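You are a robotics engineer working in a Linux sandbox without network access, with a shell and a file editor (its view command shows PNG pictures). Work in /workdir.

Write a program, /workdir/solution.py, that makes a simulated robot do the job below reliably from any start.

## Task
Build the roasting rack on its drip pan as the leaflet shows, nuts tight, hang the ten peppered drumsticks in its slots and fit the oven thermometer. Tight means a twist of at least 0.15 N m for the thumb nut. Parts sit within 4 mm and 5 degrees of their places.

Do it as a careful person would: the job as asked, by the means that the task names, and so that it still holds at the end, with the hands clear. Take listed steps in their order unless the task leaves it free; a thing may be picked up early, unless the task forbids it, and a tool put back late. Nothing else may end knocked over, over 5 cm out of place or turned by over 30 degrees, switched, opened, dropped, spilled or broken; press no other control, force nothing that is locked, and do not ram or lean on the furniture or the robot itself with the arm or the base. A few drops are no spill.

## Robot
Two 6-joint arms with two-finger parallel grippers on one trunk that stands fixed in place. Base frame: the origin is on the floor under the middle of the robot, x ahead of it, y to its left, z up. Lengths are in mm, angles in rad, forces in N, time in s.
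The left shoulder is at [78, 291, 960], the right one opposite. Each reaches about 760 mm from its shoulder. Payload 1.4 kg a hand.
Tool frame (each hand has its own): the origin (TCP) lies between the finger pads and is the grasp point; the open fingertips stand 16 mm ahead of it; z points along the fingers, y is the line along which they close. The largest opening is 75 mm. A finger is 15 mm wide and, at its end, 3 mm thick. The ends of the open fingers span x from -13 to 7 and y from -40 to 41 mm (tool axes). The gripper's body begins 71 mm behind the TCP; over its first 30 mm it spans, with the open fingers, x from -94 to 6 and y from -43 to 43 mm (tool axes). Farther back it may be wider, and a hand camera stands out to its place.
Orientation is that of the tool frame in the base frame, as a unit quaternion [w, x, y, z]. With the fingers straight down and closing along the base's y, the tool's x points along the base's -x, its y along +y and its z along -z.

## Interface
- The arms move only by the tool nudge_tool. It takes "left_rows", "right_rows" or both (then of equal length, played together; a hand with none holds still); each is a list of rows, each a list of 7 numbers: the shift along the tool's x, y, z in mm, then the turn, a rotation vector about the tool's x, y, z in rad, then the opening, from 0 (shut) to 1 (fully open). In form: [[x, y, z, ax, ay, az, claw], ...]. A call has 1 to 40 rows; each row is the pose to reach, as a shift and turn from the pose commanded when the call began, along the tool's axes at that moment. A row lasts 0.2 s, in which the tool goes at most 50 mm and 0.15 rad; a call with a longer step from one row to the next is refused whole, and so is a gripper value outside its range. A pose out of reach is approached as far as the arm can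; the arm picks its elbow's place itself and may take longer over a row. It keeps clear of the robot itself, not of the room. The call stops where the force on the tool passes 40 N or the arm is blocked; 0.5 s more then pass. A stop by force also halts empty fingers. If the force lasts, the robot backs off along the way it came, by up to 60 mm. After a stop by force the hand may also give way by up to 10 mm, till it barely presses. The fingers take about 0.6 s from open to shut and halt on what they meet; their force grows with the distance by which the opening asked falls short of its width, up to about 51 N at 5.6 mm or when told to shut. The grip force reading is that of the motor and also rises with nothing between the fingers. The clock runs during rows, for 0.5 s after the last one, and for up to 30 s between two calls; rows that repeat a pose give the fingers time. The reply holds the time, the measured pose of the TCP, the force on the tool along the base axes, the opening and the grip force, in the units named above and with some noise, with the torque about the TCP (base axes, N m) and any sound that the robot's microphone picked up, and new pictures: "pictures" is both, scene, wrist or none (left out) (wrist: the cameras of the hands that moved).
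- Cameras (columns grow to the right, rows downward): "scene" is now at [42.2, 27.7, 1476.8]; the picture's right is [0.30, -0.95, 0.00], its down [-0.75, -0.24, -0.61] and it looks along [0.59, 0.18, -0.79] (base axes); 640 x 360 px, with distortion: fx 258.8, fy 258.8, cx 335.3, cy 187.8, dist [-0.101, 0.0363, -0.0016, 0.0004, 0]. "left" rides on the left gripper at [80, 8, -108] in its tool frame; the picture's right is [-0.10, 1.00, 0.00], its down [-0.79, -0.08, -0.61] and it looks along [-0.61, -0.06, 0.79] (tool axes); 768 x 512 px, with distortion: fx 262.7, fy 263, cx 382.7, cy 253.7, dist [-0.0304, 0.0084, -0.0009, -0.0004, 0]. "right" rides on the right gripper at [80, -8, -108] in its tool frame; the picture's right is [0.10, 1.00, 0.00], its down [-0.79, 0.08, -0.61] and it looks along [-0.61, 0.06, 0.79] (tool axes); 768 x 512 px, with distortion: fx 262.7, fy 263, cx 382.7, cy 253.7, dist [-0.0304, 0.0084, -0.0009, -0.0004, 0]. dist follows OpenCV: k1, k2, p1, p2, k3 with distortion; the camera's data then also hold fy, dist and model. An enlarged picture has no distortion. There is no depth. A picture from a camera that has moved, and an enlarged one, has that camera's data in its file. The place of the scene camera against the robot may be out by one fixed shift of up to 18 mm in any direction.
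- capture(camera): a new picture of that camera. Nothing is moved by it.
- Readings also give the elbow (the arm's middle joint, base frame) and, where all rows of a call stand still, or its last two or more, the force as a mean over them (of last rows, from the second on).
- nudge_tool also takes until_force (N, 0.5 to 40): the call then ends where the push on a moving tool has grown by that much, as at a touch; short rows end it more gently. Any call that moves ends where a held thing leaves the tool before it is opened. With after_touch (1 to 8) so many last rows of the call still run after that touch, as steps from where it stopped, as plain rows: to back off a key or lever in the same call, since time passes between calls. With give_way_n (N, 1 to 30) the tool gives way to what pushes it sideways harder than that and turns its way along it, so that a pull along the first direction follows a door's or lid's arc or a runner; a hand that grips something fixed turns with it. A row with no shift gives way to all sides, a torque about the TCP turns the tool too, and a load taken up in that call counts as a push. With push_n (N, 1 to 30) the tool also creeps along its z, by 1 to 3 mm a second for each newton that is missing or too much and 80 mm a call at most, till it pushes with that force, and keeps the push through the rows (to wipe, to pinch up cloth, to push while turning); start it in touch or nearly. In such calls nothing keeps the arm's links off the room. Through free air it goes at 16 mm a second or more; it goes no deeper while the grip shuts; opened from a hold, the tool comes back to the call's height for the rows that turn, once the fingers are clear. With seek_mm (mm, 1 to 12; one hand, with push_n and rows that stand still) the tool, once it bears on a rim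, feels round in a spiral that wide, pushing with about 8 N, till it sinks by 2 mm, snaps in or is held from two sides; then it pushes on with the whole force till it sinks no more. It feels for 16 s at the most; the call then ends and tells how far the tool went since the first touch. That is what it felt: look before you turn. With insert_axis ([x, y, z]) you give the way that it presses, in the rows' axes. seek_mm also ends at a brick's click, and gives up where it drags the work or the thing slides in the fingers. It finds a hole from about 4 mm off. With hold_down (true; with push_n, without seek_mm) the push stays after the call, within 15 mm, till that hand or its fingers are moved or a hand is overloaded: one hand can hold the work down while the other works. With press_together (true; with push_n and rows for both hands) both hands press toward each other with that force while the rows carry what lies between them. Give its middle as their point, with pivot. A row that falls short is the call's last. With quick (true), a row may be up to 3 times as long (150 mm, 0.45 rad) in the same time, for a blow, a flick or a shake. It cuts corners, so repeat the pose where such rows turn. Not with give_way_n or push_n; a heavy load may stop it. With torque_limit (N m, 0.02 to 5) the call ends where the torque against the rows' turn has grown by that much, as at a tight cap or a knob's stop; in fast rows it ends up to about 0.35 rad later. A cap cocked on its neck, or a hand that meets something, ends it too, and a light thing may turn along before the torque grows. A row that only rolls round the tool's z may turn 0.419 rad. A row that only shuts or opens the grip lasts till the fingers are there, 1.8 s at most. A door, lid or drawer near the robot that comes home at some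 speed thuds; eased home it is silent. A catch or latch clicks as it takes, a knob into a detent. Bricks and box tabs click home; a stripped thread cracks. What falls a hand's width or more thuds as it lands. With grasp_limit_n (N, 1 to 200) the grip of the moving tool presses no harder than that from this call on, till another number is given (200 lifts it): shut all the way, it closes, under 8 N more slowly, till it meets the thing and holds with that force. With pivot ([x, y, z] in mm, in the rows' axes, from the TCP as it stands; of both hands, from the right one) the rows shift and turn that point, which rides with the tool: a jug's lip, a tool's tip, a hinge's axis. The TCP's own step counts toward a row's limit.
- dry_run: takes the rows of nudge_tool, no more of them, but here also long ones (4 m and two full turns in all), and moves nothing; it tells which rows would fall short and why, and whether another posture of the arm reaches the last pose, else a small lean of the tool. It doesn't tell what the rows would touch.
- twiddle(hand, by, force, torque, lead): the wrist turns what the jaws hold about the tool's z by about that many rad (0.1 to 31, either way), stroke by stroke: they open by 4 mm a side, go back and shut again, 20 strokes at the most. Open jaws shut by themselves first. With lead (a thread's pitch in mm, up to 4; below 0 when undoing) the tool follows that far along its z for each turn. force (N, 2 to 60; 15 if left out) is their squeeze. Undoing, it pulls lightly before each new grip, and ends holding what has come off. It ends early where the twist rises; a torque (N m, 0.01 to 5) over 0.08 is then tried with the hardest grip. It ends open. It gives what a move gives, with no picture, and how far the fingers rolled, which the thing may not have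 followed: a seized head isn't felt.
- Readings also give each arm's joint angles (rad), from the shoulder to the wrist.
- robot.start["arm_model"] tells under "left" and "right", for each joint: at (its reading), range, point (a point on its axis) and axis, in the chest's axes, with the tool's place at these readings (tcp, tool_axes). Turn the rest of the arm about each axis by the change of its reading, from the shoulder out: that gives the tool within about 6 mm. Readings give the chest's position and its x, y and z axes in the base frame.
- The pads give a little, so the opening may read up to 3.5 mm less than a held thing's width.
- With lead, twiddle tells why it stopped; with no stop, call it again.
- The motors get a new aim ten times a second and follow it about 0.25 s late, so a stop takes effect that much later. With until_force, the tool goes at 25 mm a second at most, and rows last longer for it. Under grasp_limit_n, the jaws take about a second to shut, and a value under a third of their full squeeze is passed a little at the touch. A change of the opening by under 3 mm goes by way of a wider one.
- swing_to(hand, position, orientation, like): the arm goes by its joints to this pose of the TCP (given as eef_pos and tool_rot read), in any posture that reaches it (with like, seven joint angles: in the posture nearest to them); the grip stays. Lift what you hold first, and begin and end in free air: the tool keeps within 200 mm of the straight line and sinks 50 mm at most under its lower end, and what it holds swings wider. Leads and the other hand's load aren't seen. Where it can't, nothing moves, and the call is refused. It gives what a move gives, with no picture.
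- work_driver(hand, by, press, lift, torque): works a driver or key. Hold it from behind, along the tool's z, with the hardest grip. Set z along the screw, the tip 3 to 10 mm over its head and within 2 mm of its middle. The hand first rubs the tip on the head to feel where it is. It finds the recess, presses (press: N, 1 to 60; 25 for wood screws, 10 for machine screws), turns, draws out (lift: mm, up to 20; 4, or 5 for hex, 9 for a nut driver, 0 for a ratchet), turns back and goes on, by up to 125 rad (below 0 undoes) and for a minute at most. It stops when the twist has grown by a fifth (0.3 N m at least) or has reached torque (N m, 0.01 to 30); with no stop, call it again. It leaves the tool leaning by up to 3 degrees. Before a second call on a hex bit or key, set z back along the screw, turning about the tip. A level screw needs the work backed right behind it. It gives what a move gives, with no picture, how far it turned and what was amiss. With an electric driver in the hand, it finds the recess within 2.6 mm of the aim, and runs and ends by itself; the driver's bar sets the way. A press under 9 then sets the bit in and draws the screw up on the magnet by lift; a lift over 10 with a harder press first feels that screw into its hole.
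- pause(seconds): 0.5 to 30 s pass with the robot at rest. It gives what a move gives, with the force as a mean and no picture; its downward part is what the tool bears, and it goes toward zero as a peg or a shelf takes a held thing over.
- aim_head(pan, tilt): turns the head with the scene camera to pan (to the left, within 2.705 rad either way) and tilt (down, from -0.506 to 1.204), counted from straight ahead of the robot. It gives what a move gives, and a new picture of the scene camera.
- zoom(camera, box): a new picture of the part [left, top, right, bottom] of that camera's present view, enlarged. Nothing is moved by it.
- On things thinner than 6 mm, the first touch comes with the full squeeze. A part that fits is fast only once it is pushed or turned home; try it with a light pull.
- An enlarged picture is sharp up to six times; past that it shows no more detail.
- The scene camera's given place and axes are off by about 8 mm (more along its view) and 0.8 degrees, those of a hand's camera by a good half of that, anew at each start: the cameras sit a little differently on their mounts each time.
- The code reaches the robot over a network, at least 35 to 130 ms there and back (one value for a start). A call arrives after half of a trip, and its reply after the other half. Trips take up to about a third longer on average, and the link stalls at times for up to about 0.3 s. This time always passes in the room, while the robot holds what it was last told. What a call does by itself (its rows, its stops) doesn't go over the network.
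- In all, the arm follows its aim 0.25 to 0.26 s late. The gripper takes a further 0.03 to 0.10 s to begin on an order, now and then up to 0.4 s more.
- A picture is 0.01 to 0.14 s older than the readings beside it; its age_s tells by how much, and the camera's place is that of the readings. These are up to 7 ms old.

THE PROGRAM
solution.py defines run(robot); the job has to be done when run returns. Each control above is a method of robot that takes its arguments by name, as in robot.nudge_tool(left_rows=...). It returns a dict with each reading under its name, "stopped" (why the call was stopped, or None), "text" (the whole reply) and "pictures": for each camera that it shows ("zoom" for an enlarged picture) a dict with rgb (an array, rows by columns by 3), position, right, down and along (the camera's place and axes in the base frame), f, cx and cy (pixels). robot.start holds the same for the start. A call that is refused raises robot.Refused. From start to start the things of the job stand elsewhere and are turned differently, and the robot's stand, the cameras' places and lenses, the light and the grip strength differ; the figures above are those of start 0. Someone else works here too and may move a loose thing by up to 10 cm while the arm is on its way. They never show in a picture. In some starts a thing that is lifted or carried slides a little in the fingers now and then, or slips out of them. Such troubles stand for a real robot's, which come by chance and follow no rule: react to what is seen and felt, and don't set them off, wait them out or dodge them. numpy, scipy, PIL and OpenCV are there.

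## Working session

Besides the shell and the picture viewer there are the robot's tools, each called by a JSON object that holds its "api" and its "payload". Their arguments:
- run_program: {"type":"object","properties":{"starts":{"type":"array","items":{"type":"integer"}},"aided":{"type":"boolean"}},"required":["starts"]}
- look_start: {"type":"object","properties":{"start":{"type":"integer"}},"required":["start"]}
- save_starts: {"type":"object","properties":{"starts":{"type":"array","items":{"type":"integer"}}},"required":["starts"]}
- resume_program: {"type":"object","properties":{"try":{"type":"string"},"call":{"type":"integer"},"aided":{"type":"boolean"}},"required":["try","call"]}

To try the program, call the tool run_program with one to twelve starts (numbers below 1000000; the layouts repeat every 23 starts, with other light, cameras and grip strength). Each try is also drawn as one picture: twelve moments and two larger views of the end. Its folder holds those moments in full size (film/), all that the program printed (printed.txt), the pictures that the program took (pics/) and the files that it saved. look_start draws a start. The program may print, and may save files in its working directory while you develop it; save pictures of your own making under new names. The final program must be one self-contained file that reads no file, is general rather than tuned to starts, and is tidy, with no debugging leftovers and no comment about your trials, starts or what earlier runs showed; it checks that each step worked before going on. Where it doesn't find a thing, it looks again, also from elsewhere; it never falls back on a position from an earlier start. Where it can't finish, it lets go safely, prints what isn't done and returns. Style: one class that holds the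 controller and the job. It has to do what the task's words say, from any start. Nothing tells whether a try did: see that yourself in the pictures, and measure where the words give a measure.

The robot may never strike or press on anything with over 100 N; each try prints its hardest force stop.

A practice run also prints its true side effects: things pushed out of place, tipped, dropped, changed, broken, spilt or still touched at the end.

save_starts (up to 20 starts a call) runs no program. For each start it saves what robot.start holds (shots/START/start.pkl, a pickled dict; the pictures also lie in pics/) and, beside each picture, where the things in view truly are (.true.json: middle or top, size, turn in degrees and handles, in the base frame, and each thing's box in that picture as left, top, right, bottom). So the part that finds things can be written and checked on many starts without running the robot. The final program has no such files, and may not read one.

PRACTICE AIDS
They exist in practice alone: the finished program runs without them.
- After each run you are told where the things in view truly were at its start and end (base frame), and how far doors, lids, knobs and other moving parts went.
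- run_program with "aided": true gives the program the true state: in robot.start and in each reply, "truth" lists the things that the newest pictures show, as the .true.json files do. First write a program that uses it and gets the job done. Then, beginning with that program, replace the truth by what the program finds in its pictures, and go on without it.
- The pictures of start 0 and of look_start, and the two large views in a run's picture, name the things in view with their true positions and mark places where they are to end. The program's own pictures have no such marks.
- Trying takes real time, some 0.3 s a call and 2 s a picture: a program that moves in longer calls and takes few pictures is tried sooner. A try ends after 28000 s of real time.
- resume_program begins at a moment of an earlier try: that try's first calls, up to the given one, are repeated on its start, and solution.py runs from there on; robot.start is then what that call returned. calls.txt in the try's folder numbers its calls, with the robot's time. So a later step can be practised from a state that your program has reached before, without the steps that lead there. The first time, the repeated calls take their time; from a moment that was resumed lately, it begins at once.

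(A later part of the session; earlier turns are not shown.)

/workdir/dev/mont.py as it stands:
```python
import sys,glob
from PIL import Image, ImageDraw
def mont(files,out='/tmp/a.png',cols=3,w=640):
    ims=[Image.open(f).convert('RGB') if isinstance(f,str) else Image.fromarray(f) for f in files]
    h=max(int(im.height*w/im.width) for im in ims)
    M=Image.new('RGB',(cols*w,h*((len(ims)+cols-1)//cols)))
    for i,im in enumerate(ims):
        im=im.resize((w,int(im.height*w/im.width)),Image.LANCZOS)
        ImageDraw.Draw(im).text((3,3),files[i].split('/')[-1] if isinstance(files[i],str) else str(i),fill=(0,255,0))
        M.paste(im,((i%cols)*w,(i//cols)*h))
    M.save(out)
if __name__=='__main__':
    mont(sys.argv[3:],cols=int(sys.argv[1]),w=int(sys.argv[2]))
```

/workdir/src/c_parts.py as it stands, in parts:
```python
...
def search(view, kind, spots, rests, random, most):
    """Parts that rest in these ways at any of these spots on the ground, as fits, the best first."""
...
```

```bash
cd /workdir; ls runs | tail -20; ls runs/018_start20; sed -n '/\[730\]/,/\[800\]/p' runs/018_start20/printed.txt | cut -c1-260 | head -120
```

```text
017_start30
017_start31
017_start32
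017_start33
017_start35
017_start39
017_start40
017_start41
018_start20
018_start21
018_start22
018_start48
018_start49
018_start52
018_start54
018_start57
018_start59
018_start60
018_start61
018_start65
calls.txt
cp_all.txt
cp_plate.txt
film
film.png
log.txt
pics
printed.txt
solution.py
v
```

```bash
cd /workdir; grep -n "STEP drum" runs/018_start20/log.txt | head -3; awk '/STEP drumstick/{f=1} f' runs/018_start20/log.txt | cut -c1-230 | grep -v "  look" | head -120
```

```text
266:[714 1490s] STEP drumstick [108.   44.5 907. ]
281:[746 1547s] STEP drumstick [108.   44.5 907. ]
292:[770 1585s] STEP drumstick [ 54.   44.5 907. ]
[714 1490s] STEP drumstick [108.   44.5 907. ]
[714 1490s] PICK left drumstick [-142.6  231.2  768.3] t93 y-86 at 8.0 d8 h-86 l27 r0 -> [108.  44. 907.] t0 h-37 l29 r0
[717 1496s]   close True [-142.9  232.6  770.1] t95 y-87
[721 1508s]   picked True left [-143.8  225.3  929.9] F [ 0.4 -1.6 -6.3] w 26.0
[724 1511s]   hold 51 0.35 [-1.9 -0.6  2.5] [ 1.9 16.3  4.6] w 26.0 tilt 16.1
[731 1519s]   hold 57 0.40 [ 1.2  0.3 -0.8] [-0.7 10.6  1.2] w 26.0 tilt 10.8
[733 1525s]   settle 2 [-0.7 -0.3  0.1]
[740 1535s]   fitted drumstick scene 0.44 [106.6  46.6 905.7] off [-1.4  2.1 -1.3] [ 0.  -0.1  3.8] TRUE [([105.0, 46.0, 858.0], -38.0, 0)]
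[741 1540s]   aim_hand [108.  44. 915.] left
[743 1540s]   fitted drumstick left 0.42 [106.   47.2 906.5] off [-2.   2.7 -0.5] [ 0.3  0.1 -5.1] TRUE [([105.0, 46.0, 858.0], -38.0, 0)]
[743 1540s] RECOVER <run_path>.Trouble: a drumstick sits 2.8 mm off its place ['insist', 'fit', 'fit', 'hang_drumstick', 'confirm']
[746 1547s] STEP drumstick [108.   44.5 907. ]
[746 1547s] PICK left drumstick [106.8  46.6 825.7] t0 y-178 at 8.0 d11 h-45 l29 r0 -> [108.  44. 907.] t0 h7 l29 r0
[749 1552s]   fitted drumstick left 0.43 [106.   46.4 906.3] off [-0.5 -0.2  0.6] [ 0.3 -0.5 -5.5] TRUE [([105.0, 46.0, 858.0], -38.0, 0)]
[749 1552s]   close True [106.9  46.7 826.3] t1 y-158
[752 1560s]   settle 2 [-0.1 -0.7  0.1]
[754 1563s]   picked True left [102.5  48.  926.6] F [ 2.9 -0.5 -4.1] w 26.5
[760 1566s]   hold 57 0.39 [-0.4  0.2  0.8] [-0.3  1.3  0.6] w 26.5 tilt 1.2
[763 1575s]   settle 3 [-0.4  1.1 -2. ]
[770 1585s]   fitted drumstick scene 0.43 [107.2  45.4 906.2] off [-0.8  0.9 -0.8] [ 0.  -0.1  4. ] TRUE [([106.0, 45.0, 858.0], -37.0, 0)]
[770 1585s] STEP drumstick [ 54.   44.5 907. ]
[770 1585s] PICK left drumstick [ -2.2 231.5 768.2] t93 y-88 at 8.0 d8 h-88 l27 r0 -> [ 54.  44. 907.] t0 h-90 l29 r0
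[775 1593s]   close True [ -2.3 230.9 769.6] t95 y-89
[779 1605s]   picked True left [ -1.1 222.7 932. ] F [ 3.3 -0.3 -3.1] w 26.0
[782 1607s]   hold 49 0.34 [ 0.9 -0.7  0.5] [ 0.1 13.5  0.1] w 26.0 tilt 13.4
[789 1615s]   hold 62 0.42 [ 0.1 -0.4  0.5] [-0.2  7.   0.6] w 26.0 tilt 7.0
[797 1629s]   fitted drumstick scene 0.39 [ 53.6  48.7 907.9] off [-0.4  4.2  0.9] [-0.  -0.2  2. ] TRUE [([54.0, 48.0, 858.0], -89.0, 0)]
[798 1634s]   aim_hand [ 54.  44. 915.] left
[800 1634s]   fitted drumstick left 0.45 [ 53.2  49.3 908.3] off [-0.8  4.8  1.3] [-0.5 -0.3 -4.8] TRUE [([54.0, 48.0, 858.0], -89.0, 0)]
[800 1634s] RECOVER <run_path>.Trouble: a drumstick sits 4.3 mm off its place ['insist', 'fit', 'fit', 'hang_drumstick', 'confirm']
[803 1640s] STEP drumstick [ 54.   44.5 907. ]
[803 1640s] PICK left drumstick [ 53.9  48.7 827.9] t0 y168 at 8.0 d11 h-90 l29 r0 -> [ 54.  44. 907.] t0 h-90 l29 r0
[806 1646s]   fitted drumstick left 0.44 [ 55.2  48.5 906.8] off [ 1.5 -0.2 -1.1] [-0.  -0.1 -7.9] TRUE [([54.0, 48.0, 858.0], -89.0, 0)]
[806 1646s]   close True [ 55.5  48.4 826.8] t0 y154
[810 1656s]   settle 3 [ 1.3  0.6 -0.5]
[812 1660s]   picked True left [ 52.9  52.3 931.7] F [ 4.3  0.2 -1.2] w 26.9
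[818 1663s]   hold 55 0.38 [-1.4 -0.2  0.8] [-0.2 -0.1  0.3] w 26.9 tilt 0.5
[821 1672s]   settle 3 [-0.5 -0.4 -2. ]
[828 1682s]   fitted drumstick scene 0.38 [ 53.5  44.9 907.2] off [-0.5  0.4  0.2] [-0.1 -0.2  8.5] TRUE [([54.0, 43.0, 858.0], -90.0, 0)]
[828 1682s] STEP drumstick [  0.   44.5 907. ]
[828 1682s] PICK left drumstick [-64.  231.3 768.3] t93 y-93 at 8.0 d8 h-93 l27 r0 -> [  0.  44. 907.] t0 h-90 l29 r0
[831 1688s]   close True [-64.2 232.  769.5] t95 y-94
[835 1699s]   picked True left [-64.1 225.  930. ] F [ 1.7 -0.7 -3.1] w 26.0
[838 1701s]   hold 49 0.34 [ 1.1 -0.6 -1. ] [-0.3 11.7  0.9] w 26.0 tilt 11.6
[845 1708s]   hold 55 0.37 [-0.7 -0.3  1. ] [-0.6  7.6  1.1] w 26.0 tilt 7.7
[848 1717s]   settle 3 [ 1.  -0.   1.7]
[855 1728s]   fitted drumstick scene 0.44 [  0.3  48.3 907.8] off [0.3 3.8 0.8] [-0.1 -0.1 19.6] TRUE [([1.0, 47.0, 858.0], -90.0, 0)]
[856 1733s]   aim_hand [  0.  44. 915.] left
[858 1733s]   fitted drumstick left 0.43 [  0.7  48.2 908. ] off [0.7 3.7 1. ] [-0.4 -0.4 -8.2] TRUE [([1.0, 47.0, 858.0], -90.0, 0)]
[858 1733s] RECOVER <run_path>.Trouble: a drumstick sits 3.9 mm off its place ['insist', 'fit', 'fit', 'hang_drumstick', 'confirm']
[861 1739s] STEP drumstick [  0.   44.5 907. ]
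[861 1739s] PICK left drumstick [  0.5  48.2 827.8] t0 y138 at 8.0 d11 h-90 l29 r0 -> [  0.  44. 907.] t0 h-90 l29 r0
[864 1745s]   fitted drumstick left 0.44 [  1.9  47.  906.5] off [ 1.6 -1.3 -1.3] [-0.8 -0.6 -9.5] TRUE [([1.0, 47.0, 858.0], -90.0, 0)]
[864 1745s]   close True [  2.8  45.6 826.5] t1 y124
[868 1752s]   picked True left [ -1.8  52.9 927.4] F [-1.1  0.5 -5.6] w 26.0
[874 1756s]   hold 46 0.32 [-1.  -0.1  0.7] [-0.2  1.1  0.5] w 26.0 tilt 1.1
[876 1762s]   settle 2 [-0.3  0.1  0.4]
[883 1773s]   fitted drumstick scene 0.47 [ -0.9  46.1 907.5] off [-0.9  1.6  0.5] [-0.1 -0.1 12.3] TRUE [([0.0, 44.0, 858.0], -90.0, 0)]
[883 1773s] STEP drumstick [-54.   44.5 907. ]
[883 1773s] PICK left drumstick [ 75.4 231.3 768.2] t93 y-95 at 8.0 d8 h-94 l27 r0 -> [-54.  44. 907.] t0 h-90 l20 r0
[886 1779s]   close True [ 75.7 231.6 768.9] t94 y-95
[890 1790s]   picked True left [ 75.9 221.4 931. ] F [-11.4  -0.7  -3.6] w 26.2
[893 1793s]   hold 59 0.42 [-1.7 -0.9  3.3] [-1.1 14.4  0.4] w 26.2 tilt 14.4
[900 1799s]   hold 66 0.47 [ 1.7  0.1 -0.8] [-3.3 13.7 -3.8] w 26.2 tilt 13.7
[908 1813s]   fitted drumstick scene 0.48 [-53.2  51.1 908.1] off [0.8 6.6 1.1] [-0.  -0.1 -0.1] TRUE [([-53.0, 50.0, 858.0], -90.0, 0)]
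[909 1818s]   aim_hand [-54.  44. 915.] left
[911 1818s]   fitted drumstick left 0.41 [-53.3  52.1 908. ] off [0.7 7.6 1. ] [-1.3 -1.1 -3. ] TRUE [([-53.0, 50.0, 858.0], -90.0, 0)]
[911 1818s] RECOVER <run_path>.Trouble: a drumstick sits 6.7 mm off its place ['insist', 'fit', 'fit', 'hang_drumstick', 'confirm']
[914 1823s] STEP drumstick [-54.   44.5 907. ]
[914 1823s] PICK left drumstick [-53.1  51.1 828.1] t0 y175 at 8.0 d11 h-90 l20 r0 -> [-54.  44. 907.] t0 h-90 l20 r0
[917 1830s]   fitted drumstick left 0.39 [-52.4  53.3 909.2] off [0.8 2.2 1.2] [-0.7 -0.7 -6.8] TRUE [([-53.0, 50.0, 858.0], -90.0, 0)]
[917 1830s]   close True [-51.3  52.2 829.2] t1 y135
[921 1837s]   picked True left [-54.9  57.3 928.1] F [-0.2  0.5 -3.6] w 26.7
[927 1840s]   hold 49 0.34 [-0.3  0.2  1. ] [-0.2  0.3  0.6] w 26.7 tilt 0.6
[935 1854s]   fitted drumstick scene 0.49 [-54.5  43.7 907.6] off [-0.5 -0.8  0.6] [-0.  -0.1  5.6] TRUE [([-54.0, 42.0, 858.0], -90.0, 0)]
[935 1854s] STEP drumstick [-108.    44.5  907. ]
[935 1854s] PICK left drumstick [133.9 231.5 768.2] t93 y-87 at 8.0 d8 h-86 l27 r0 -> [-108.   44.  907.] t0 h-45 l9 r0
[940 1862s]   close True [135.2 231.4 768.8] t95 y-88
[944 1873s]   picked True left [133.6 224.6 929.1] F [-9.  -1.9 -5.1] w 26.0
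[947 1876s]   hold 37 0.31 [ 1.8 -0.3  0.7] [ 0.5 21.4  2.8] w 26.0 tilt 21.3
[954 1883s]   hold 46 0.37 [ 1.1 -0.3  1.3] [-1.8 18.3 -1.6] w 26.0 tilt 18.5
[957 1892s]   settle 3 [ 0.5  1.1 -0.8]
[964 1901s]   fitted drumstick scene 0.49 [-109.1   48.8  907.6] off [-1.1  4.3  0.6] [-0.5 -0.5  7.9] TRUE [([-109.0, 49.0, 858.0], -47.0, 0)]
[965 1906s]   aim_hand [-108.   44.  915.] left
[967 1906s]   fitted drumstick left 0.39 [-108.    50.1  906.2] off [ 0.   5.6 -0.8] [  0.7  -0.5 -15.2] TRUE [([-109.0, 49.0, 858.0], -47.0, 0)]
[967 1906s] RECOVER <run_path>.Trouble: a drumstick sits 4.5 mm off its place ['insist', 'fit', 'fit', 'hang_drumstick', 'confirm']
[970 1911s] STEP drumstick [-108.    44.5  907. ]
[970 1911s] PICK right drumstick [-108.3   48.2  827.6] t1 y141 at 8.0 d11 h52 l29 r0 -> [-108.   44.  907.] t0 h45 l29 r0
[973 1917s]   fitted drumstick right 0.50 [-109.1   49.1  907.6] off [-0.   0.3  0. ] [ 0.1 -0.2 -0.9] TRUE [([-109.0, 49.0, 858.0], -47.0, 0)]
[973 1917s]   close True [-108.1   48.6  827.7] t1 y155
[977 1925s]   picked True right [-112.4   46.2  927.8] F [ 5.1  5.5 -2.2] w 25.8
[983 1929s]   hold 26 0.18 [-16.   -0.2  20.4] [  4.3 -56.1  -0.5] w 25.8 tilt 56.2
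[986 1938s]   settle 3 [5.4 4.1 4.8]
[993 1948s]   fitted drumstick scene 0.41 [-108.1   42.   907.1] off [-0.1 -2.5  0.1] [-0.2  0.6 23.5] TRUE [([-107.0, 42.0, 858.0], -45.0, 0)]
[993 1948s] STEP drumstick [108.  -44.5 907. ]
[993 1948s] PICK right drumstick [-140.  -232.1  768.2] t93 y88 at 8.0 d8 h87 l26 r0 -> [108. -44. 907.] t0 h37 l29 r0
[996 1954s]   close True [-141.5 -233.1  768.3] t92 y87
[1000 1964s]   settle 3 [-1.6 -1.1  0. ]
[1002 1970s]   picked True right [-142.4 -225.4  933.8] F [ 1.1  1.5 -3.6] w 26.5
[1005 1973s]   hold 57 0.40 [-0.6 -0.4  2.3] [-0.1  4.8  0.2] w 26.5 tilt 4.6
[1012 1981s]   hold 38 0.29 [-0.4  0.2  0.7] [-0.3  3.   0.2] w 26.5 tilt 3.2
[1015 1990s]   settle 3 [0.6 0.1 1.9]
[1022 2000s]   fitted drumstick scene 0.45 [106.7 -45.5 906.3] off [-1.3 -1.  -0.7] [ 0.  -0.2 -4.2] TRUE [([106.0, -46.0, 858.0], 42.0, 0)]
[1022 2000s] STEP drumstick [ 54.  -44.5 907. ]
[1022 2000s] PICK right drumstick [ -62.6 -232.   768.2] t93 y94 at 8.0 d8 h94 l27 r0 -> [ 54. -44. 907.] t0 h82 l29 r0
[1023 2006s] PHASE TIME UP hung
[1026 2013s] [([106.0, 45.0, 858.0], -37.0, 0), ([0.0, 44.0, 858.0], -90.0, 0), ([54.0, 43.0, 858.0], -90.0, 0), ([-54.0, 42.0, 858.0], -89.0, 0), ([-107.0, 42.0, 858.0], -45.0, 0), ([106.0, -46.0, 858.0], 42.0, 0), ([-66.0, -202.
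[1026 2013s] STEP thermometer [  0.   0. 866.]
[1026 2013s] PICK right thermometer [ 129.8 -533.2  746.9] t180 y80 at 25.0 d9 h-138 l-50 r0 -> [-63. 174. 772.] t90 h29 l40 r0
[1031 2033s]   close True [ 127.1 -533.5  744. ] t172 y33
[1035 2043s]   picked True right [ 118.  -541.1  876.7] F [ 3.7 -4.4 -4.2] w 3.2
[1042 2061s] PICK left thermometer [  0.  210.  771.8] t90 y30 at 74.0 d6 h29 l-9 r0 -> [-155.  180.  750.] t72 h59 l8 r0
[1046 2084s]   close True [  4.9 211.2 769.9] t91 y31
[1050 2094s]   picked True left [  7.3 212.8 855.4] F [ 0.1 -0.8 -3.6] w 42.1
[1056 2102s] PICK left thermometer [-120.   240.   772.8] t72 y60 at 74.0 d6 h59 l-31 r0 -> [  0.   0. 866.] t0 h-30 l40 r0
[1059 2105s]   close True [-119.1  240.3  771.3] t72 y60
[1063 2116s]   picked True left [-116.   242.3  856.1] F [ 0.2  0.5 -4.5] w 42.1
[1066 2122s]   hold 42 0.29 [-1.1  0.1  1.1] [-0.1 -0.5  0.1] w 42.1 tilt 0.6
[1067 2122s]   mouth 85 0.89 [-0.1  0.3  0.2]
[1071 2131s]   settle 3 [-0.4  0.1  0.5]
```

```bash
cd /workdir; show(){ awk -v a=$2 -v b=$3 '{n=substr($1,2)+0} n>=a&&n<=b' runs/018_start$1/log.txt | cut -c1-250 | grep -v "  look"; echo ----; }; show 59 740 790; show 65 835 890; show 57 880 925; show 49 915 950;  show 59 845 870
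```

```text
[740 1698s]   close True [ 76.5 231.7 767.9] t93 y-95
[744 1709s]   settle 3 [2.9 1.  2.7]
[746 1715s]   picked True left [ 16.3 232.4 930.5] F [ 6.4 -0.2 -2.4] w 25.0
[750 1726s]   hold 21 0.14 [-6.2  1.4  0.9] [ -4.8 -34.2   4.4] w 25.0 tilt 34.8
[759 1735s]   hold 26 0.18 [-10.7  -1.   16.3] [ -5.  -22.3   6.5] w 25.1 tilt 23.4
[762 1744s]   settle 3 [-0.6  0.  -0.6]
[765 1748s]   ! nudge_tool ['heard: thud']
[769 1755s]   fitted drumstick scene 0.00 [-46.7  58.4 907.8] off [ 7.3 13.9  0.8] [0.  0.1 5.5] TRUE [([0.0, 47.0, 858.0], -80.0, 0)]
[770 1760s]   aim_hand [-54.  44. 915.] left
[772 1760s]   fitted drumstick left 0.08 [-49.4  48.7 907.5] off [4.6 4.2 0.5] [ 0.  -0.1 -1.8] TRUE [([0.0, 47.0, 858.0], -80.0, 0)]
[772 1760s] RECOVER <run_path>.Trouble: a drumstick is not in its place ['insist', 'fit', 'fit', 'hang_drumstick', 'confirm']
[775 1766s] STEP drumstick [-54.   44.5 907. ]
[775 1766s]   reclaim?
[778 1768s]   fitted drumstick scene 0.00 [-46.2  58.7 907.2] off [ 7.8 14.2  0.2] [0.1 0.  7.9] TRUE [([0.0, 47.0, 858.0], -80.0, 0)]
[786 1770s] stock drumstick [-139.7 -232.   768.2] t93 y88 [ -62.2 -231.9  768.2] t93 y94 [  -3.1 -231.7  768.2] t93 y87 [  74.7 -231.6  768.2] t93 y93 [ 133.5 -231.3  768.2] t93 y86 [133.9 231.7 768.3] t93 y-86 [-47.9 160.8 768.2] t94 y91
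[786 1770s] PICK left drumstick [-47.9 160.8 768.2] t94 y91 at 8.0 d8 h-89 l3 r0 -> [-54.  44. 907.] t0 h-90 l29 r0
[789 1780s]   close True [-48.4 159.8 768.4] t93 y91
----
[842 1807s]   hold 14 0.10 [-4.5  0.1  1. ] [ -1.1 -33.2  -1. ] w 25.1 tilt 33.2
[844 1814s]   settle 2 [0.8 0.1 0.7]
[851 1825s]   fitted drumstick scene 0.00 [-116.2   62.7  906.3] off [-8.2 18.2 -0.7] [ 0.   0.1 17.4] TRUE [([-54.5, 42.8, 858.0], -83.0, 0)]
[852 1830s]   aim_hand [-108.   44.  915.] left
[854 1830s]   fitted drumstick left 0.00 [-100.8   49.5  907.2] off [7.2 5.  0.2] [-0.4 -0.7 -3.6] TRUE [([-54.5, 42.8, 858.0], -83.0, 0)]
[854 1830s] RECOVER <run_path>.Trouble: a drumstick is not in its place ['insist', 'fit', 'fit', 'hang_drumstick', 'confirm']
[857 1836s] STEP drumstick [-108.    44.5  907. ]
[857 1836s]   reclaim?
[860 1838s]   fitted drumstick scene 0.00 [-116.    42.   906.5] off [-8.  -2.5 -0.5] [-0.6 -0.1 13.7] TRUE [([-54.5, 42.8, 858.0], -83.0, 0)]
[868 1840s] stock drumstick [-139.9 -231.8  768.2] t93 y88 [ -62.6 -231.1  768.2] t93 y94 [  -3.2 -230.7  768.3] t93 y87 [  74.3 -230.2  768.2] t93 y94 [ 132.7 -230.1  768.3] t93 y86
[868 1840s] PICK right drumstick [-139.9 -231.8  768.2] t93 y88 at 8.0 d8 h88 l27 r0 -> [-108.   44.  907.] t0 h90 l29 r0
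[873 1851s]   close True [-142.8 -234.3  767.8] t90 y87
[877 1862s]   settle 3 [ 0.3 -1.5 -0.5]
[879 1868s]   picked True right [-141.  -227.6  937.4] F [-1.8  1.6 -5.5] w 26.0
[882 1878s]   hold 59 0.40 [ 1.2 -0.   5.2] [-0.4  8.7  0.5] w 26.0 tilt 8.8
[889 1887s]   hold 30 0.20 [ 0.9  0.1 -0.6] [-0.3  7.4  0.5] w 26.4 tilt 7.3
----
[882 1630s]   settle 3 [0.8 2.2 1.5]
[884 1636s]   picked True left [ 46.1 250.2 928.5] F [ 5.5  0.1 -1.6] w 25.1
[888 1647s]   hold 35 0.25 [-0.8 -0.1  0.7] [ -2.6 -17.3   2.4] w 25.1 tilt 17.5
[895 1654s]   hold 32 0.23 [-2.3  0.4  0.4] [ -2.6 -16.7   2.4] w 25.1 tilt 16.6
[898 1662s]   settle 3 [0.4 0.2 0.2]
[905 1672s]   fitted drumstick scene 0.39 [-111.3   62.5  907.9] off [-3.3 18.   0.9] [-0.8 -0.2 -5.9] TRUE [([-113.2, 61.9, 858.0], 77.0, 0)]
[906 1678s]   aim_hand [-108.   44.  915.] left
[908 1678s]   fitted drumstick left 0.44 [-111.9   62.5  907.8] off [-3.9 18.   0.8] [-0.1 -0.5 -0.8] TRUE [([-113.2, 61.9, 858.0], 77.0, 0)]
[908 1678s] RECOVER <run_path>.Trouble: a drumstick sits 18.3 mm off its place ['insist', 'fit', 'fit', 'hang_drumstick', 'confirm']
[911 1684s] STEP drumstick [-108.    44.5  907. ]
[911 1684s] PICK right drumstick [-111.1   61.5  827.9] t1 y101 at 8.0 d11 h90 l29 r0 -> [-108.   44.  907.] t0 h90 l29 r0
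[914 1690s]   fitted drumstick right 0.47 [-110.8   61.1  906.9] off [ 0.5 -1.5 -1. ] [ 0.  -0.1  5.2] TRUE [([-113.2, 61.9, 858.0], 77.0, 0)]
[914 1690s]   close True [-110.4   60.1  826.9] t1 y111
[917 1697s]   settle 2 [ 0.5  0.2 -0.7]
[919 1700s]   picked True right [-113.2   55.4  926.2] F [ 0.7 -0.1 -5.5] w 25.1
[925 1704s]   hold 33 0.23 [-15.7   5.6  22.8] [ -4.7 -47.3  -3.3] w 25.4 tilt 47.5
----
[916 1805s]   close True [ 134.  -231.2  768.7] t94 y86
[920 1815s]   settle 3 [-1.  -0.6 -1.7]
[922 1821s]   picked True right [ 132.8 -223.1  930.2] F [-1.3  0.5 -3.7] w 26.2
[925 1824s]   hold 60 0.42 [ 1.9 -0.1  2.4] [-3.3 14.4 -3.9] w 26.2 tilt 14.6
[934 1832s]   hold 63 0.46 [ 0.2 -1.4  0.2] [-0.3 14.5  2. ] w 26.2 tilt 14.3
[942 1846s]   fitted drumstick scene 0.47 [-56.2 -45.6 907.6] off [-2.2 -1.1  0.6] [-0.  -0.2  0.2] TRUE [([-56.0, -46.0, 858.0], 86.0, 0)]
[942 1846s] STEP drumstick [-108.   -44.5  907. ]
[942 1846s] RECOVER <run_path>.Trouble: no drumstick is within reach ['insist', 'fit', 'fit', 'hang_drumstick', 'bring', 'next_move', 'clearing_move']
[944 1848s] STEP drumstick [-108.   -44.5  907. ]
[944 1848s]   reclaim?
[947 1849s]   fitted drumstick scene 0.00 [-115.2  -46.5  905.8] off [-7.2 -2.  -1.2] [ -0.1  -0.1 -10.1] TRUE [([-56.0, -46.0, 858.0], 86.0, 0)]
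----
[848 1881s]   fitted drumstick scene 0.55 [-54.3  47.  908. ] off [-0.3  2.5  1. ] [ 0.1 -0.1  0.9] TRUE [([-53.0, 47.0, 858.0], 90.0, 0)]
[848 1881s] STEP drumstick [-108.    44.5  907. ]
[848 1881s] PICK left drumstick [133.9 231.7 768.3] t93 y-86 at 8.0 d8 h92 l-16 r-15 -> [-108.   44.  907.] t0 h-90 l29 r0
[853 1889s]   close True [136.8 231.8 767.6] t94 y-88
[857 1900s]   settle 3 [1.5 3.  2.5]
[858 1902s] RECOVER <run_path>.Trouble: there is no room to lift a drumstick ['insist', 'fit', 'fit', 'hang_drumstick', 'bring', 'pick_up', 'pick_up', 'lift_way']
[863 1911s] STEP drumstick [-108.    44.5  907. ]
[863 1911s] PICK right drumstick [-139.7 -232.   768.2] t93 y88 at 8.0 d8 h87 l26 r0 -> [-108.   44.  907.] t0 h90 l29 r0
[866 1917s]   close True [-141.3 -232.8  768. ] t91 y87
[870 1928s]   settle 3 [-0.2  0.  -0.2]
----
```

```bash
cd /workdir/dev; cat > t70.py <<'E'
import re,glob,numpy as np
for f in sorted(glob.glob('/workdir/runs/018_start*/log.txt')):
    L=open(f).read(); loose=re.search(r'loose (\S+)',L)[1]
    for blk in L.split('STEP ')[1:]:
        if not blk.startswith('drumstick'): continue
        goal=np.array(blk[blk.index('[')+1:blk.index(']')].split(),float)
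        pk=re.findall(r'PICK (\w+) drumstick \[.*?\] (t\d+) .* (h\S+ l\S+) r\S+ -> .* t0 (h\S+ l\S+)',blk)
        tl=re.findall(r'hold .* tilt (\S+)',blk)
        tr=re.findall(r'fitted drumstick scene (\S+) .*TRUE \[\(\[(.*?)\]',blk)
        if pk and tr:
            t=np.array(tr[-1][1].split(','),float)
            print(f[23:25],loose,goal[:2],pk[-1],tl,'dx %.0f out %.1f'%(t[0]-goal[0],abs(t[1])-44.5))
E
python t70.py | grep -v "'t[01]'" | head -100
```

```text
20 1.5 [108.   44.5] ('left', 't93', 'h-86 l27', 'h-37 l29') ['16.1', '10.8'] dx -3 out 1.5
20 1.5 [54.  44.5] ('left', 't93', 'h-88 l27', 'h-90 l29') ['13.4', '7.0'] dx 0 out 3.5
20 1.5 [ 0.  44.5] ('left', 't93', 'h-93 l27', 'h-90 l29') ['11.6', '7.7'] dx 1 out 2.5
20 1.5 [-54.   44.5] ('left', 't93', 'h-94 l27', 'h-90 l20') ['14.4', '13.7'] dx 1 out 5.5
20 1.5 [-108.    44.5] ('left', 't93', 'h-86 l27', 'h-45 l9') ['21.3', '18.5'] dx -1 out 4.5
20 1.5 [108.  -44.5] ('right', 't93', 'h87 l26', 'h37 l29') ['4.6', '3.2'] dx -2 out 1.5
21 1.5 [108.   44.5] ('left', 't93', 'h-86 l26', 'h-37 l40') ['4.9', '6.0'] dx 0 out -0.5
21 1.5 [54.  44.5] ('left', 't93', 'h-93 l27', 'h-52 l29') ['5.1', '5.2'] dx -1 out 1.5
21 1.5 [ 0.  44.5] ('left', 't93', 'h-88 l26', 'h-82 l29') ['9.8', '8.5'] dx 0 out 3.5
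21 1.5 [-54.   44.5] ('left', 't93', 'h-94 l26', 'h-90 l29') ['19.9', '8.6'] dx 1 out 8.5
21 1.5 [-108.    44.5] ('left', 't93', 'h92 l-16', 'h-90 l20') ['22.5', '15.0'] dx -1 out 3.5
21 1.5 [108.  -44.5] ('right', 't93', 'h87 l26', 'h37 l40') ['5.1', '4.7'] dx -1 out -0.5
21 1.5 [ 54.  -44.5] ('right', 't93', 'h94 l27', 'h75 l40') ['0.9', '1.0'] dx -1 out 1.5
22 1.5 [108.   44.5] ('left', 't92', 'h-94 l27', 'h-37 l29') ['3.6', '0.7'] dx -2 out -0.4
22 1.5 [54.  44.5] ('left', 't92', 'h-88 l27', 'h-90 l29') ['6.2', '6.8'] dx -1 out 3.0
22 1.5 [ 0.  44.5] ('left', 't93', 'h-87 l27', 'h-90 l9') ['12.3', '12.3'] dx 2 out -0.6
22 1.5 [-54.   44.5] ('left', 't92', 'h-94 l27', 'h-90 l9') ['13.9', '13.2'] dx 1 out 0.8
22 1.5 [-108.    44.5] ('left', 't92', 'h-86 l27', 'h-90 l9') ['2.5', '3.9'] dx -2 out -0.8
22 1.5 [108.  -44.5] ('right', 't93', 'h87 l26', 'h82 l40') ['1.9', '3.3'] dx 1 out 1.4
22 1.5 [ 54.  -44.5] ('right', 't93', 'h93 l27', 'h90 l29') ['13.6', '13.5'] dx -1 out 1.0
22 1.5 [  0.  -44.5] ('right', 't93', 'h86 l27', 'h90 l29') ['18.2', '9.6'] dx -0 out -0.4
22 1.5 [-54.  -44.5] ('right', 't93', 'h93 l27', 'h90 l20') ['14.1', '14.4'] dx 1 out -1.8
22 1.5 [-108.   -44.5] ('right', 't93', 'h86 l26', 'h90 l20') ['20.8', '12.0'] dx 1 out -3.2
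48 1.0 [108.   44.5] ('left', 't92', 'h-86 l27', 'h-37 l29') ['1.0', '2.0'] dx -2 out 1.5
48 1.0 [54.  44.5] ('left', 't92', 'h-88 l27', 'h-90 l29') ['4.4', '4.0'] dx 0 out 4.5
48 1.0 [ 0.  44.5] ('left', 't93', 'h-94 l27', 'h-90 l20') ['4.8', '4.5'] dx 1 out 1.5
48 1.0 [-54.   44.5] ('left', 't92', 'h-93 l27', 'h-90 l9') ['6.4', '5.3'] dx 0 out 3.5
48 1.0 [-108.    44.5] ('left', 't93', 'h-86 l27', 'h-90 l0') ['7.5', '7.7'] dx 1 out -1.5
48 1.0 [108.  -44.5] ('left', 't93', 'h-91 l-17', 'h-59 l29') ['15.0', '15.9'] dx -3 out -5.5
48 1.0 [ 54.  -44.5] ('right', 't93', 'h87 l27', 'h75 l40') ['6.2', '3.9'] dx -3 out 3.5
49 1.5 [108.   44.5] ('left', 't93', 'h-86 l26', 'h-37 l29') ['7.6', '7.0'] dx -2 out 0.5
49 1.5 [54.  44.5] ('left', 't93', 'h-88 l26', 'h-90 l29') ['14.9', '8.2'] dx 0 out 2.5
49 1.5 [ 0.  44.5] ('left', 't93', 'h-93 l26', 'h-90 l29') ['18.1', '10.3'] dx -1 out -0.5
49 1.5 [-54.   44.5] ('left', 't93', 'h-94 l27', 'h-90 l20') ['5.8', '6.1'] dx 0 out 0.5
49 1.5 [-108.    44.5] ('left', 't93', 'h-87 l27', 'h-90 l9') ['19.3', '8.3'] dx 0 out -0.5
49 1.5 [108.  -44.5] ('right', 't93', 'h94 l27', 'h37 l29') ['13.7', '9.9'] dx -2 out -1.5
49 1.5 [ 54.  -44.5] ('right', 't93', 'h87 l26', 'h75 l29') ['14.1', '14.7'] dx -2 out 3.5
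49 1.5 [  0.  -44.5] ('right', 't93', 'h93 l26', 'h90 l29') ['16.2', '5.9'] dx -1 out 1.5
49 1.5 [-54.  -44.5] ('right', 't93', 'h86 l36', 'h90 l20') ['14.6', '14.3'] dx -2 out 1.5
52 1.0 [108.   44.5] ('left', 't92', 'h-88 l27', 'h-37 l29') ['14.7', '7.3'] dx -2 out 1.5
52 1.0 [54.  44.5] ('left', 't92', 'h-93 l27', 'h-90 l29') ['8.8', '6.5'] dx 1 out 2.5
52 1.0 [ 0.  44.5] ('left', 't93', 'h-86 l27', 'h-90 l20') ['13.0', '12.6'] dx 1 out 4.5
52 1.0 [-54.   44.5] ('left', 't93', 'h-87 l27', 'h-90 l9') ['19.6', '11.4'] dx 0 out 1.5
52 1.0 [-108.    44.5] ('left', 't93', 'h-94 l27', 'h-45 l9') ['16.7', '5.9'] dx -1 out 0.5
52 1.0 [108.  -44.5] ('right', 't93', 'h87 l27', 'h37 l29') ['11.3', '5.1'] dx -1 out 2.5
52 1.0 [ 54.  -44.5] ('right', 't93', 'h87 l27', 'h90 l29') ['3.0', '4.8'] dx 1 out 5.5
54 1.5 [108.   44.5] ('left', 't93', 'h-86 l27', 'h-37 l40') ['3.6', '3.1'] dx 0 out 1.5
54 1.5 [54.  44.5] ('left', 't93', 'h-88 l27', 'h-67 l29') ['2.7', '2.7'] dx 0 out 2.5
54 1.5 [ 0.  44.5] ('left', 't93', 'h-93 l27', 'h-90 l29') ['14.8', '11.6'] dx 0 out 4.5
54 1.5 [-54.   44.5] ('left', 't93', 'h-94 l27', 'h-90 l29') ['7.1', '8.0'] dx 2 out 3.5
54 1.5 [-108.    44.5] ('left', 't93', 'h92 l-17', 'h-45 l9') ['16.1', '9.4'] dx -3 out 1.5
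54 1.5 [108.  -44.5] ('right', 't93', 'h87 l26', 'h37 l50') ['10.8', '8.9'] dx -2 out 2.5
57 2.2 [108.   44.5] ('left', 't93', 'h-86 l27', 'h-37 l40') ['5.2', '5.1'] dx -4 out 0.1
57 2.2 [54.  44.5] ('left', 't93', 'h-93 l27', 'h-67 l40') ['2.4', '3.2'] dx -1 out 2.2
57 2.2 [ 0.  44.5] ('left', 't93', 'h-88 l27', 'h-82 l29') ['1.7', '2.0'] dx -1 out 2.2
57 2.2 [-54.   44.5] ('left', 't93', 'h-94 l27', 'h-90 l29') ['18.8', '8.9'] dx -1 out 3.3
57 2.2 [-108.    44.5] ('left', 't93', 'h92 l-16', 'h-90 l20') ['17.5', '16.6'] dx -5 out 17.4
57 2.2 [108.  -44.5] ('right', 't93', 'h88 l27', 'h52 l40') ['2.1', '0.9'] dx -1 out 0.9
57 2.2 [ 54.  -44.5] ('right', 't93', 'h94 l27', 'h59 l29') ['3.9', '3.8'] dx -2 out 0.8
57 2.2 [  0.  -44.5] ('right', 't93', 'h87 l27', 'h90 l29') ['17.1', '10.8'] dx 1 out 4.8
59 2.2 [108.   44.5] ('left', 't93', 'h-86 l27', 'h-37 l40') ['3.9', '4.0'] dx -2 out 2.5
59 2.2 [54.  44.5] ('left', 't93', 'h-93 l27', 'h-67 l40') ['8.9', '7.3'] dx 2 out 3.5
59 2.2 [ 0.  44.5] ('left', 't93', 'h-88 l27', 'h-82 l29') ['10.8', '8.5'] dx 1 out 5.5
59 2.2 [-54.   44.5] ('left', 't93', 'h84 l-17', 'h-90 l29') ['34.8', '23.4'] dx 54 out 2.5
59 2.2 [-54.   44.5] ('left', 't94', 'h-89 l3', 'h-90 l29') ['13.7', '12.6'] dx 1 out 5.5
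59 2.2 [-108.    44.5] ('right', 't93', 'h87 l26', 'h90 l29') ['1.8', '2.1'] dx -1 out -3.5
60 1.5 [108.   44.5] ('left', 't93', 'h-85 l27', 'h-37 l29') ['10.6', '7.6'] dx -2 out 0.7
60 1.5 [54.  44.5] ('left', 't93', 'h-87 l27', 'h-82 l29') ['7.9', '9.1'] dx -2 out 3.6
60 1.5 [ 0.  44.5] ('left', 't93', 'h-92 l27', 'h-90 l29') ['0.8', '0.7'] dx -1 out 3.6
60 1.5 [-54.   44.5] ('left', 't93', 'h-93 l27', 'h-90 l20') ['11.5', '11.9'] dx -0 out 4.6
60 1.5 [-108.    44.5] ('left', 't93', 'h93 l-17', 'h-45 l9') ['12.6', '20.4'] dx -2 out 5.5
60 1.5 [108.  -44.5] ('right', 't93', 'h88 l26', 'h37 l29') ['12.6', '6.3'] dx -0 out 1.3
60 1.5 [ 54.  -44.5] ('right', 't93', 'h95 l27', 'h90 l29') ['1.9', '1.4'] dx -2 out 1.4
60 1.5 [  0.  -44.5] ('right', 't93', 'h88 l26', 'h90 l29') ['2.3', '1.5'] dx -0 out 1.4
61 1.5 [108.   44.5] ('left', 't93', 'h-86 l27', 'h-37 l50') ['10.1', '4.3'] dx -2 out 1.9
61 1.5 [54.  44.5] ('left', 't93', 'h-93 l27', 'h-67 l40') ['7.3', '7.1'] dx -3 out 1.9
61 1.5 [ 0.  44.5] ('left', 't93', 'h-88 l27', 'h-67 l29') ['5.5', '4.8'] dx -3 out 2.0
61 1.5 [-54.   44.5] ('left', 't93', 'h-94 l27', 'h-90 l29') ['6.8', '4.1'] dx 0 out 2.0
61 1.5 [-108.    44.5] ('left', 't93', 'h92 l-16', 'h-90 l29') ['27.2', '27.9'] dx 1 out 0.0
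61 1.5 [108.  -44.5] ('right', 't93', 'h87 l27', 'h37 l40') ['4.7', '3.3'] dx -2 out 2.1
61 1.5 [ 54.  -44.5] ('right', 't93', 'h87 l27', 'h59 l29') ['1.3', '1.0'] dx 0 out 1.1
61 1.5 [  0.  -44.5] ('right', 't93', 'h94 l27', 'h90 l29') ['2.8', '3.0'] dx 0 out 2.0
61 1.5 [-54.  -44.5] ('right', 't93', 'h93 l26', 'h90 l29') ['8.2', '7.7'] dx 1 out 2.0
65 1.5 [108.   44.5] ('left', 't93', 'h-85 l26', 'h-30 l40') ['2.3', '2.4'] dx -2 out 1.1
65 1.5 [54.  44.5] ('left', 't93', 'h-93 l27', 'h-67 l40') ['1.0', '1.0'] dx -2 out 2.8
65 1.5 [ 0.  44.5] ('left', 't93', 'h-88 l27', 'h-75 l29') ['7.7', '13.2'] dx -3 out 6.6
65 1.5 [-54.   44.5] ('left', 't93', 'h-93 l37', 'h-90 l29') ['11.6', '9.6'] dx -0 out 2.3
65 1.5 [-108.    44.5] ('left', 't93', 'h92 l-16', 'h-90 l29') ['33.6', '33.2'] dx 54 out -1.7
65 1.5 [-108.    44.5] ('right', 't93', 'h88 l27', 'h90 l29') ['8.8', '7.3'] dx -2 out -1.0
65 1.5 [108.  -44.5] ('right', 't93', 'h94 l27', 'h37 l40') ['6.8', '4.6'] dx -1 out 1.9
65 1.5 [ 54.  -44.5] ('right', 't93', 'h87 l26', 'h75 l40') ['8.1'] dx 53 out 1.9
```

```bash
cd /workdir/dev; cat t31.py load.py t60.py | head -90; python t31.py 018_start59 4 750 759 018_start65:833 018_start65:842 018_start57:888 018_start57:895 018_start57:925 018_start20:983 018_start20:893 018_start20:900 018_start20:947 018_start20:954 2>&1 | tail -3; ls ../runs/018_start65/v | awk '$0>"0825" && $0<"0845"'
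```

```text
from load import *
run=sys.argv[1]; ims=[]
for a in sys.argv[3:]:
    if ':' in a: run,a=a.split(':')
    im=drawn(V(run,int(a))); k=min(640/im.shape[1],427/im.shape[0]); im=cv2.resize(im,None,fx=k,fy=k,interpolation=cv2.INTER_AREA)
    ims.append(cv2.copyMakeBorder(im,0,427,0,640,0)[:427,:640])
c=int(sys.argv[2])
while len(ims)%c: ims.append(ims[0]*0)
cv2.imwrite('/tmp/a.png',np.vstack([np.hstack(ims[i:i+c]) for i in range(0,len(ims),c)])[...,::-1])
import glob,pickle,sys,json,time
sys.path.insert(0,'/workdir/dev')
from mont import mont
_src=''.join(open(f).read() for f in sorted(glob.glob('/workdir/src/[a-y]_*.py')))
exec(compile(_src,'src','exec'))
np.set_printoptions(precision=2,suppress=True,linewidth=170)
def truth0(s):
    return json.load(open(f'/workdir/shots/{s}/pics/000_scene.true.json'))['things']
def dots(view,X,k=1,col=(0,255,0),im=None,r=6):
    im=cv2.resize(view.image,None,fx=k,fy=k,interpolation=cv2.INTER_CUBIC) if im is None else im
    for u in (project(view,np.asarray(X)[:,:3])+0.5)*k-0.5:
        if np.abs(u).max()<5000: cv2.circle(im,(int(round(u[0]*8)),int(round(u[1]*8))),r,col,-1,cv2.LINE_AA,3)
    return im
class Fake:
    def __init__(s,start): s.start=start; s.next=None
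    def __getattr__(s,n):
        if n.startswith('__'): raise AttributeError(n)
        return lambda **k:s.next
def V(run,n):
    d=pickle.load(open(glob.glob(f'/workdir/runs/{run}/v/{n:04d}.pkl')[0],'rb')); im=np.ascontiguousarray(cv2.imdecode(d['png'],1)[...,::-1])
    v=make_view(dict(rgb=im,f=d['focal'],cx=d['centre'][0]+0.5,cy=d['centre'][1]+0.5),d['pose'],d.get('gains',1.0))
    v.__dict__.update({k:d[k] for k in d if k in('cam','tag','tool','width','t','hold','parts','extra','gains')}); v.n=n
    if d['mask'] is not None: v.mask=cv2.imdecode(d['mask'],0)
    return v
def VS(run,tag=None):
    out=[]
    for f in sorted(glob.glob(f'/workdir/runs/{run}/v/*.pkl')):
        d=pickle.load(open(f,'rb'))
        if tag is None or tag in d['tag']: out.append((int(f[-8:-4]),d['cam'],d['tag'],round(d['focal'])))
    return out
def CP(run,name):
    import base64,zlib
    b=RackBuilder.__new__(RackBuilder); b.__dict__.update(pickle.loads(zlib.decompress(base64.b64decode(open(glob.glob(f'/workdir/runs/{run}/cp_{name}.txt')[0]).read()))))
    for p in getattr(b,'parts',[]): p.kind=globals()[p.kind.upper()]
    return b
def label(v,im=None):
    im=(v.image if im is None else im).copy(); cv2.putText(im,'%d %s'%(v.n,v.tag),(30,22),0,0.7,(0,255,0),2); return im
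def outline_on(v,kind,pose,im,col=(0,255,0),k=1):
    return dots(v,edges_at(pose,kind.outline(placed(inverse(pose),[v.pose[:3,3]])[0],2.5)),k,col,im,r=6)
def drawn(v):
    im=v.image.copy()
    for name,p in v.parts: outline_on(v,globals()[name.upper()],p,im)
    if getattr(v,'hold',None): outline_on(v,globals()[v.hold[0].upper()],v.tool@v.hold[1],im,(0,255,255))
    for name,p in getattr(v,'extra',[]):
        if name.startswith('mouth'):
            k=globals()[name[6:].upper()]; m=shifted(p,k.depth*UP); dots(v,edges_at(m,k.mouth(placed(inverse(m),[v.pose[:3,3]])[0],1.5)),1,(255,0,255),im); continue
        outline_on(v,globals()[name.upper()],p,im,(255,0,255))
    return label(v,im)
def PICS(run):
    import os
    from PIL import Image
    d=f'/workdir/runs/{run}/'; fs=sorted((f for f in os.listdir(d+'pics') if f.endswith('.png') and not f.startswith('000')),key=lambda f:int(f.split('_')[0]))
    calls=[l.split() for l in open(d+'calls.txt') if l.split()[-1] in('aim_head','zoom','capture')]
    assert len(fs)==len(calls),(len(fs),len(calls))
    idx={int(c[0]):f for c,f in zip(calls,fs)}
    def get(n):
        p=json.load(open(d+'pics/'+idx[n][:-4]+'.json')); p['rgb']=np.array(Image.open(d+'pics/'+idx[n]).convert('RGB')); return p
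    return idx,get
from load import *
import re
def hold_views(kindname,runs):
    out=[]
    for run in runs:
        tag=''
        for l in open(f'/workdir/runs/{run}/log.txt'):
            m=re.match(r'\[(\d+) \d+s\] +(\w+) (\S+)',l)
            if not m: continue
            if m[2]=='STEP': tag=m[3]
            if m[2]=='hold' and tag==kindname: out.append((run,int(m[1]),l.strip()))
    return out
RUNS=sorted(r.split('/')[-1] for r in glob.glob('/workdir/runs/018_start*'))
if __name__=='__main__':
    H=hold_views('nut',RUNS); print(len(H))
    seen={}; 
    for run,n,l in H: seen.setdefault(run,[]).append(n)
    ims=[]
    for run in RUNS:
        for n in (seen[run][0],seen[run][-1])[:2]:
            try: v=V(run,n)
            except IndexError: continue
            s=cv2.GaussianBlur(v.soft,(0,0),1.0)+6
0832.pkl
0833.pkl
0839.pkl
0840.pkl
0841.pkl
0842.pkl
```

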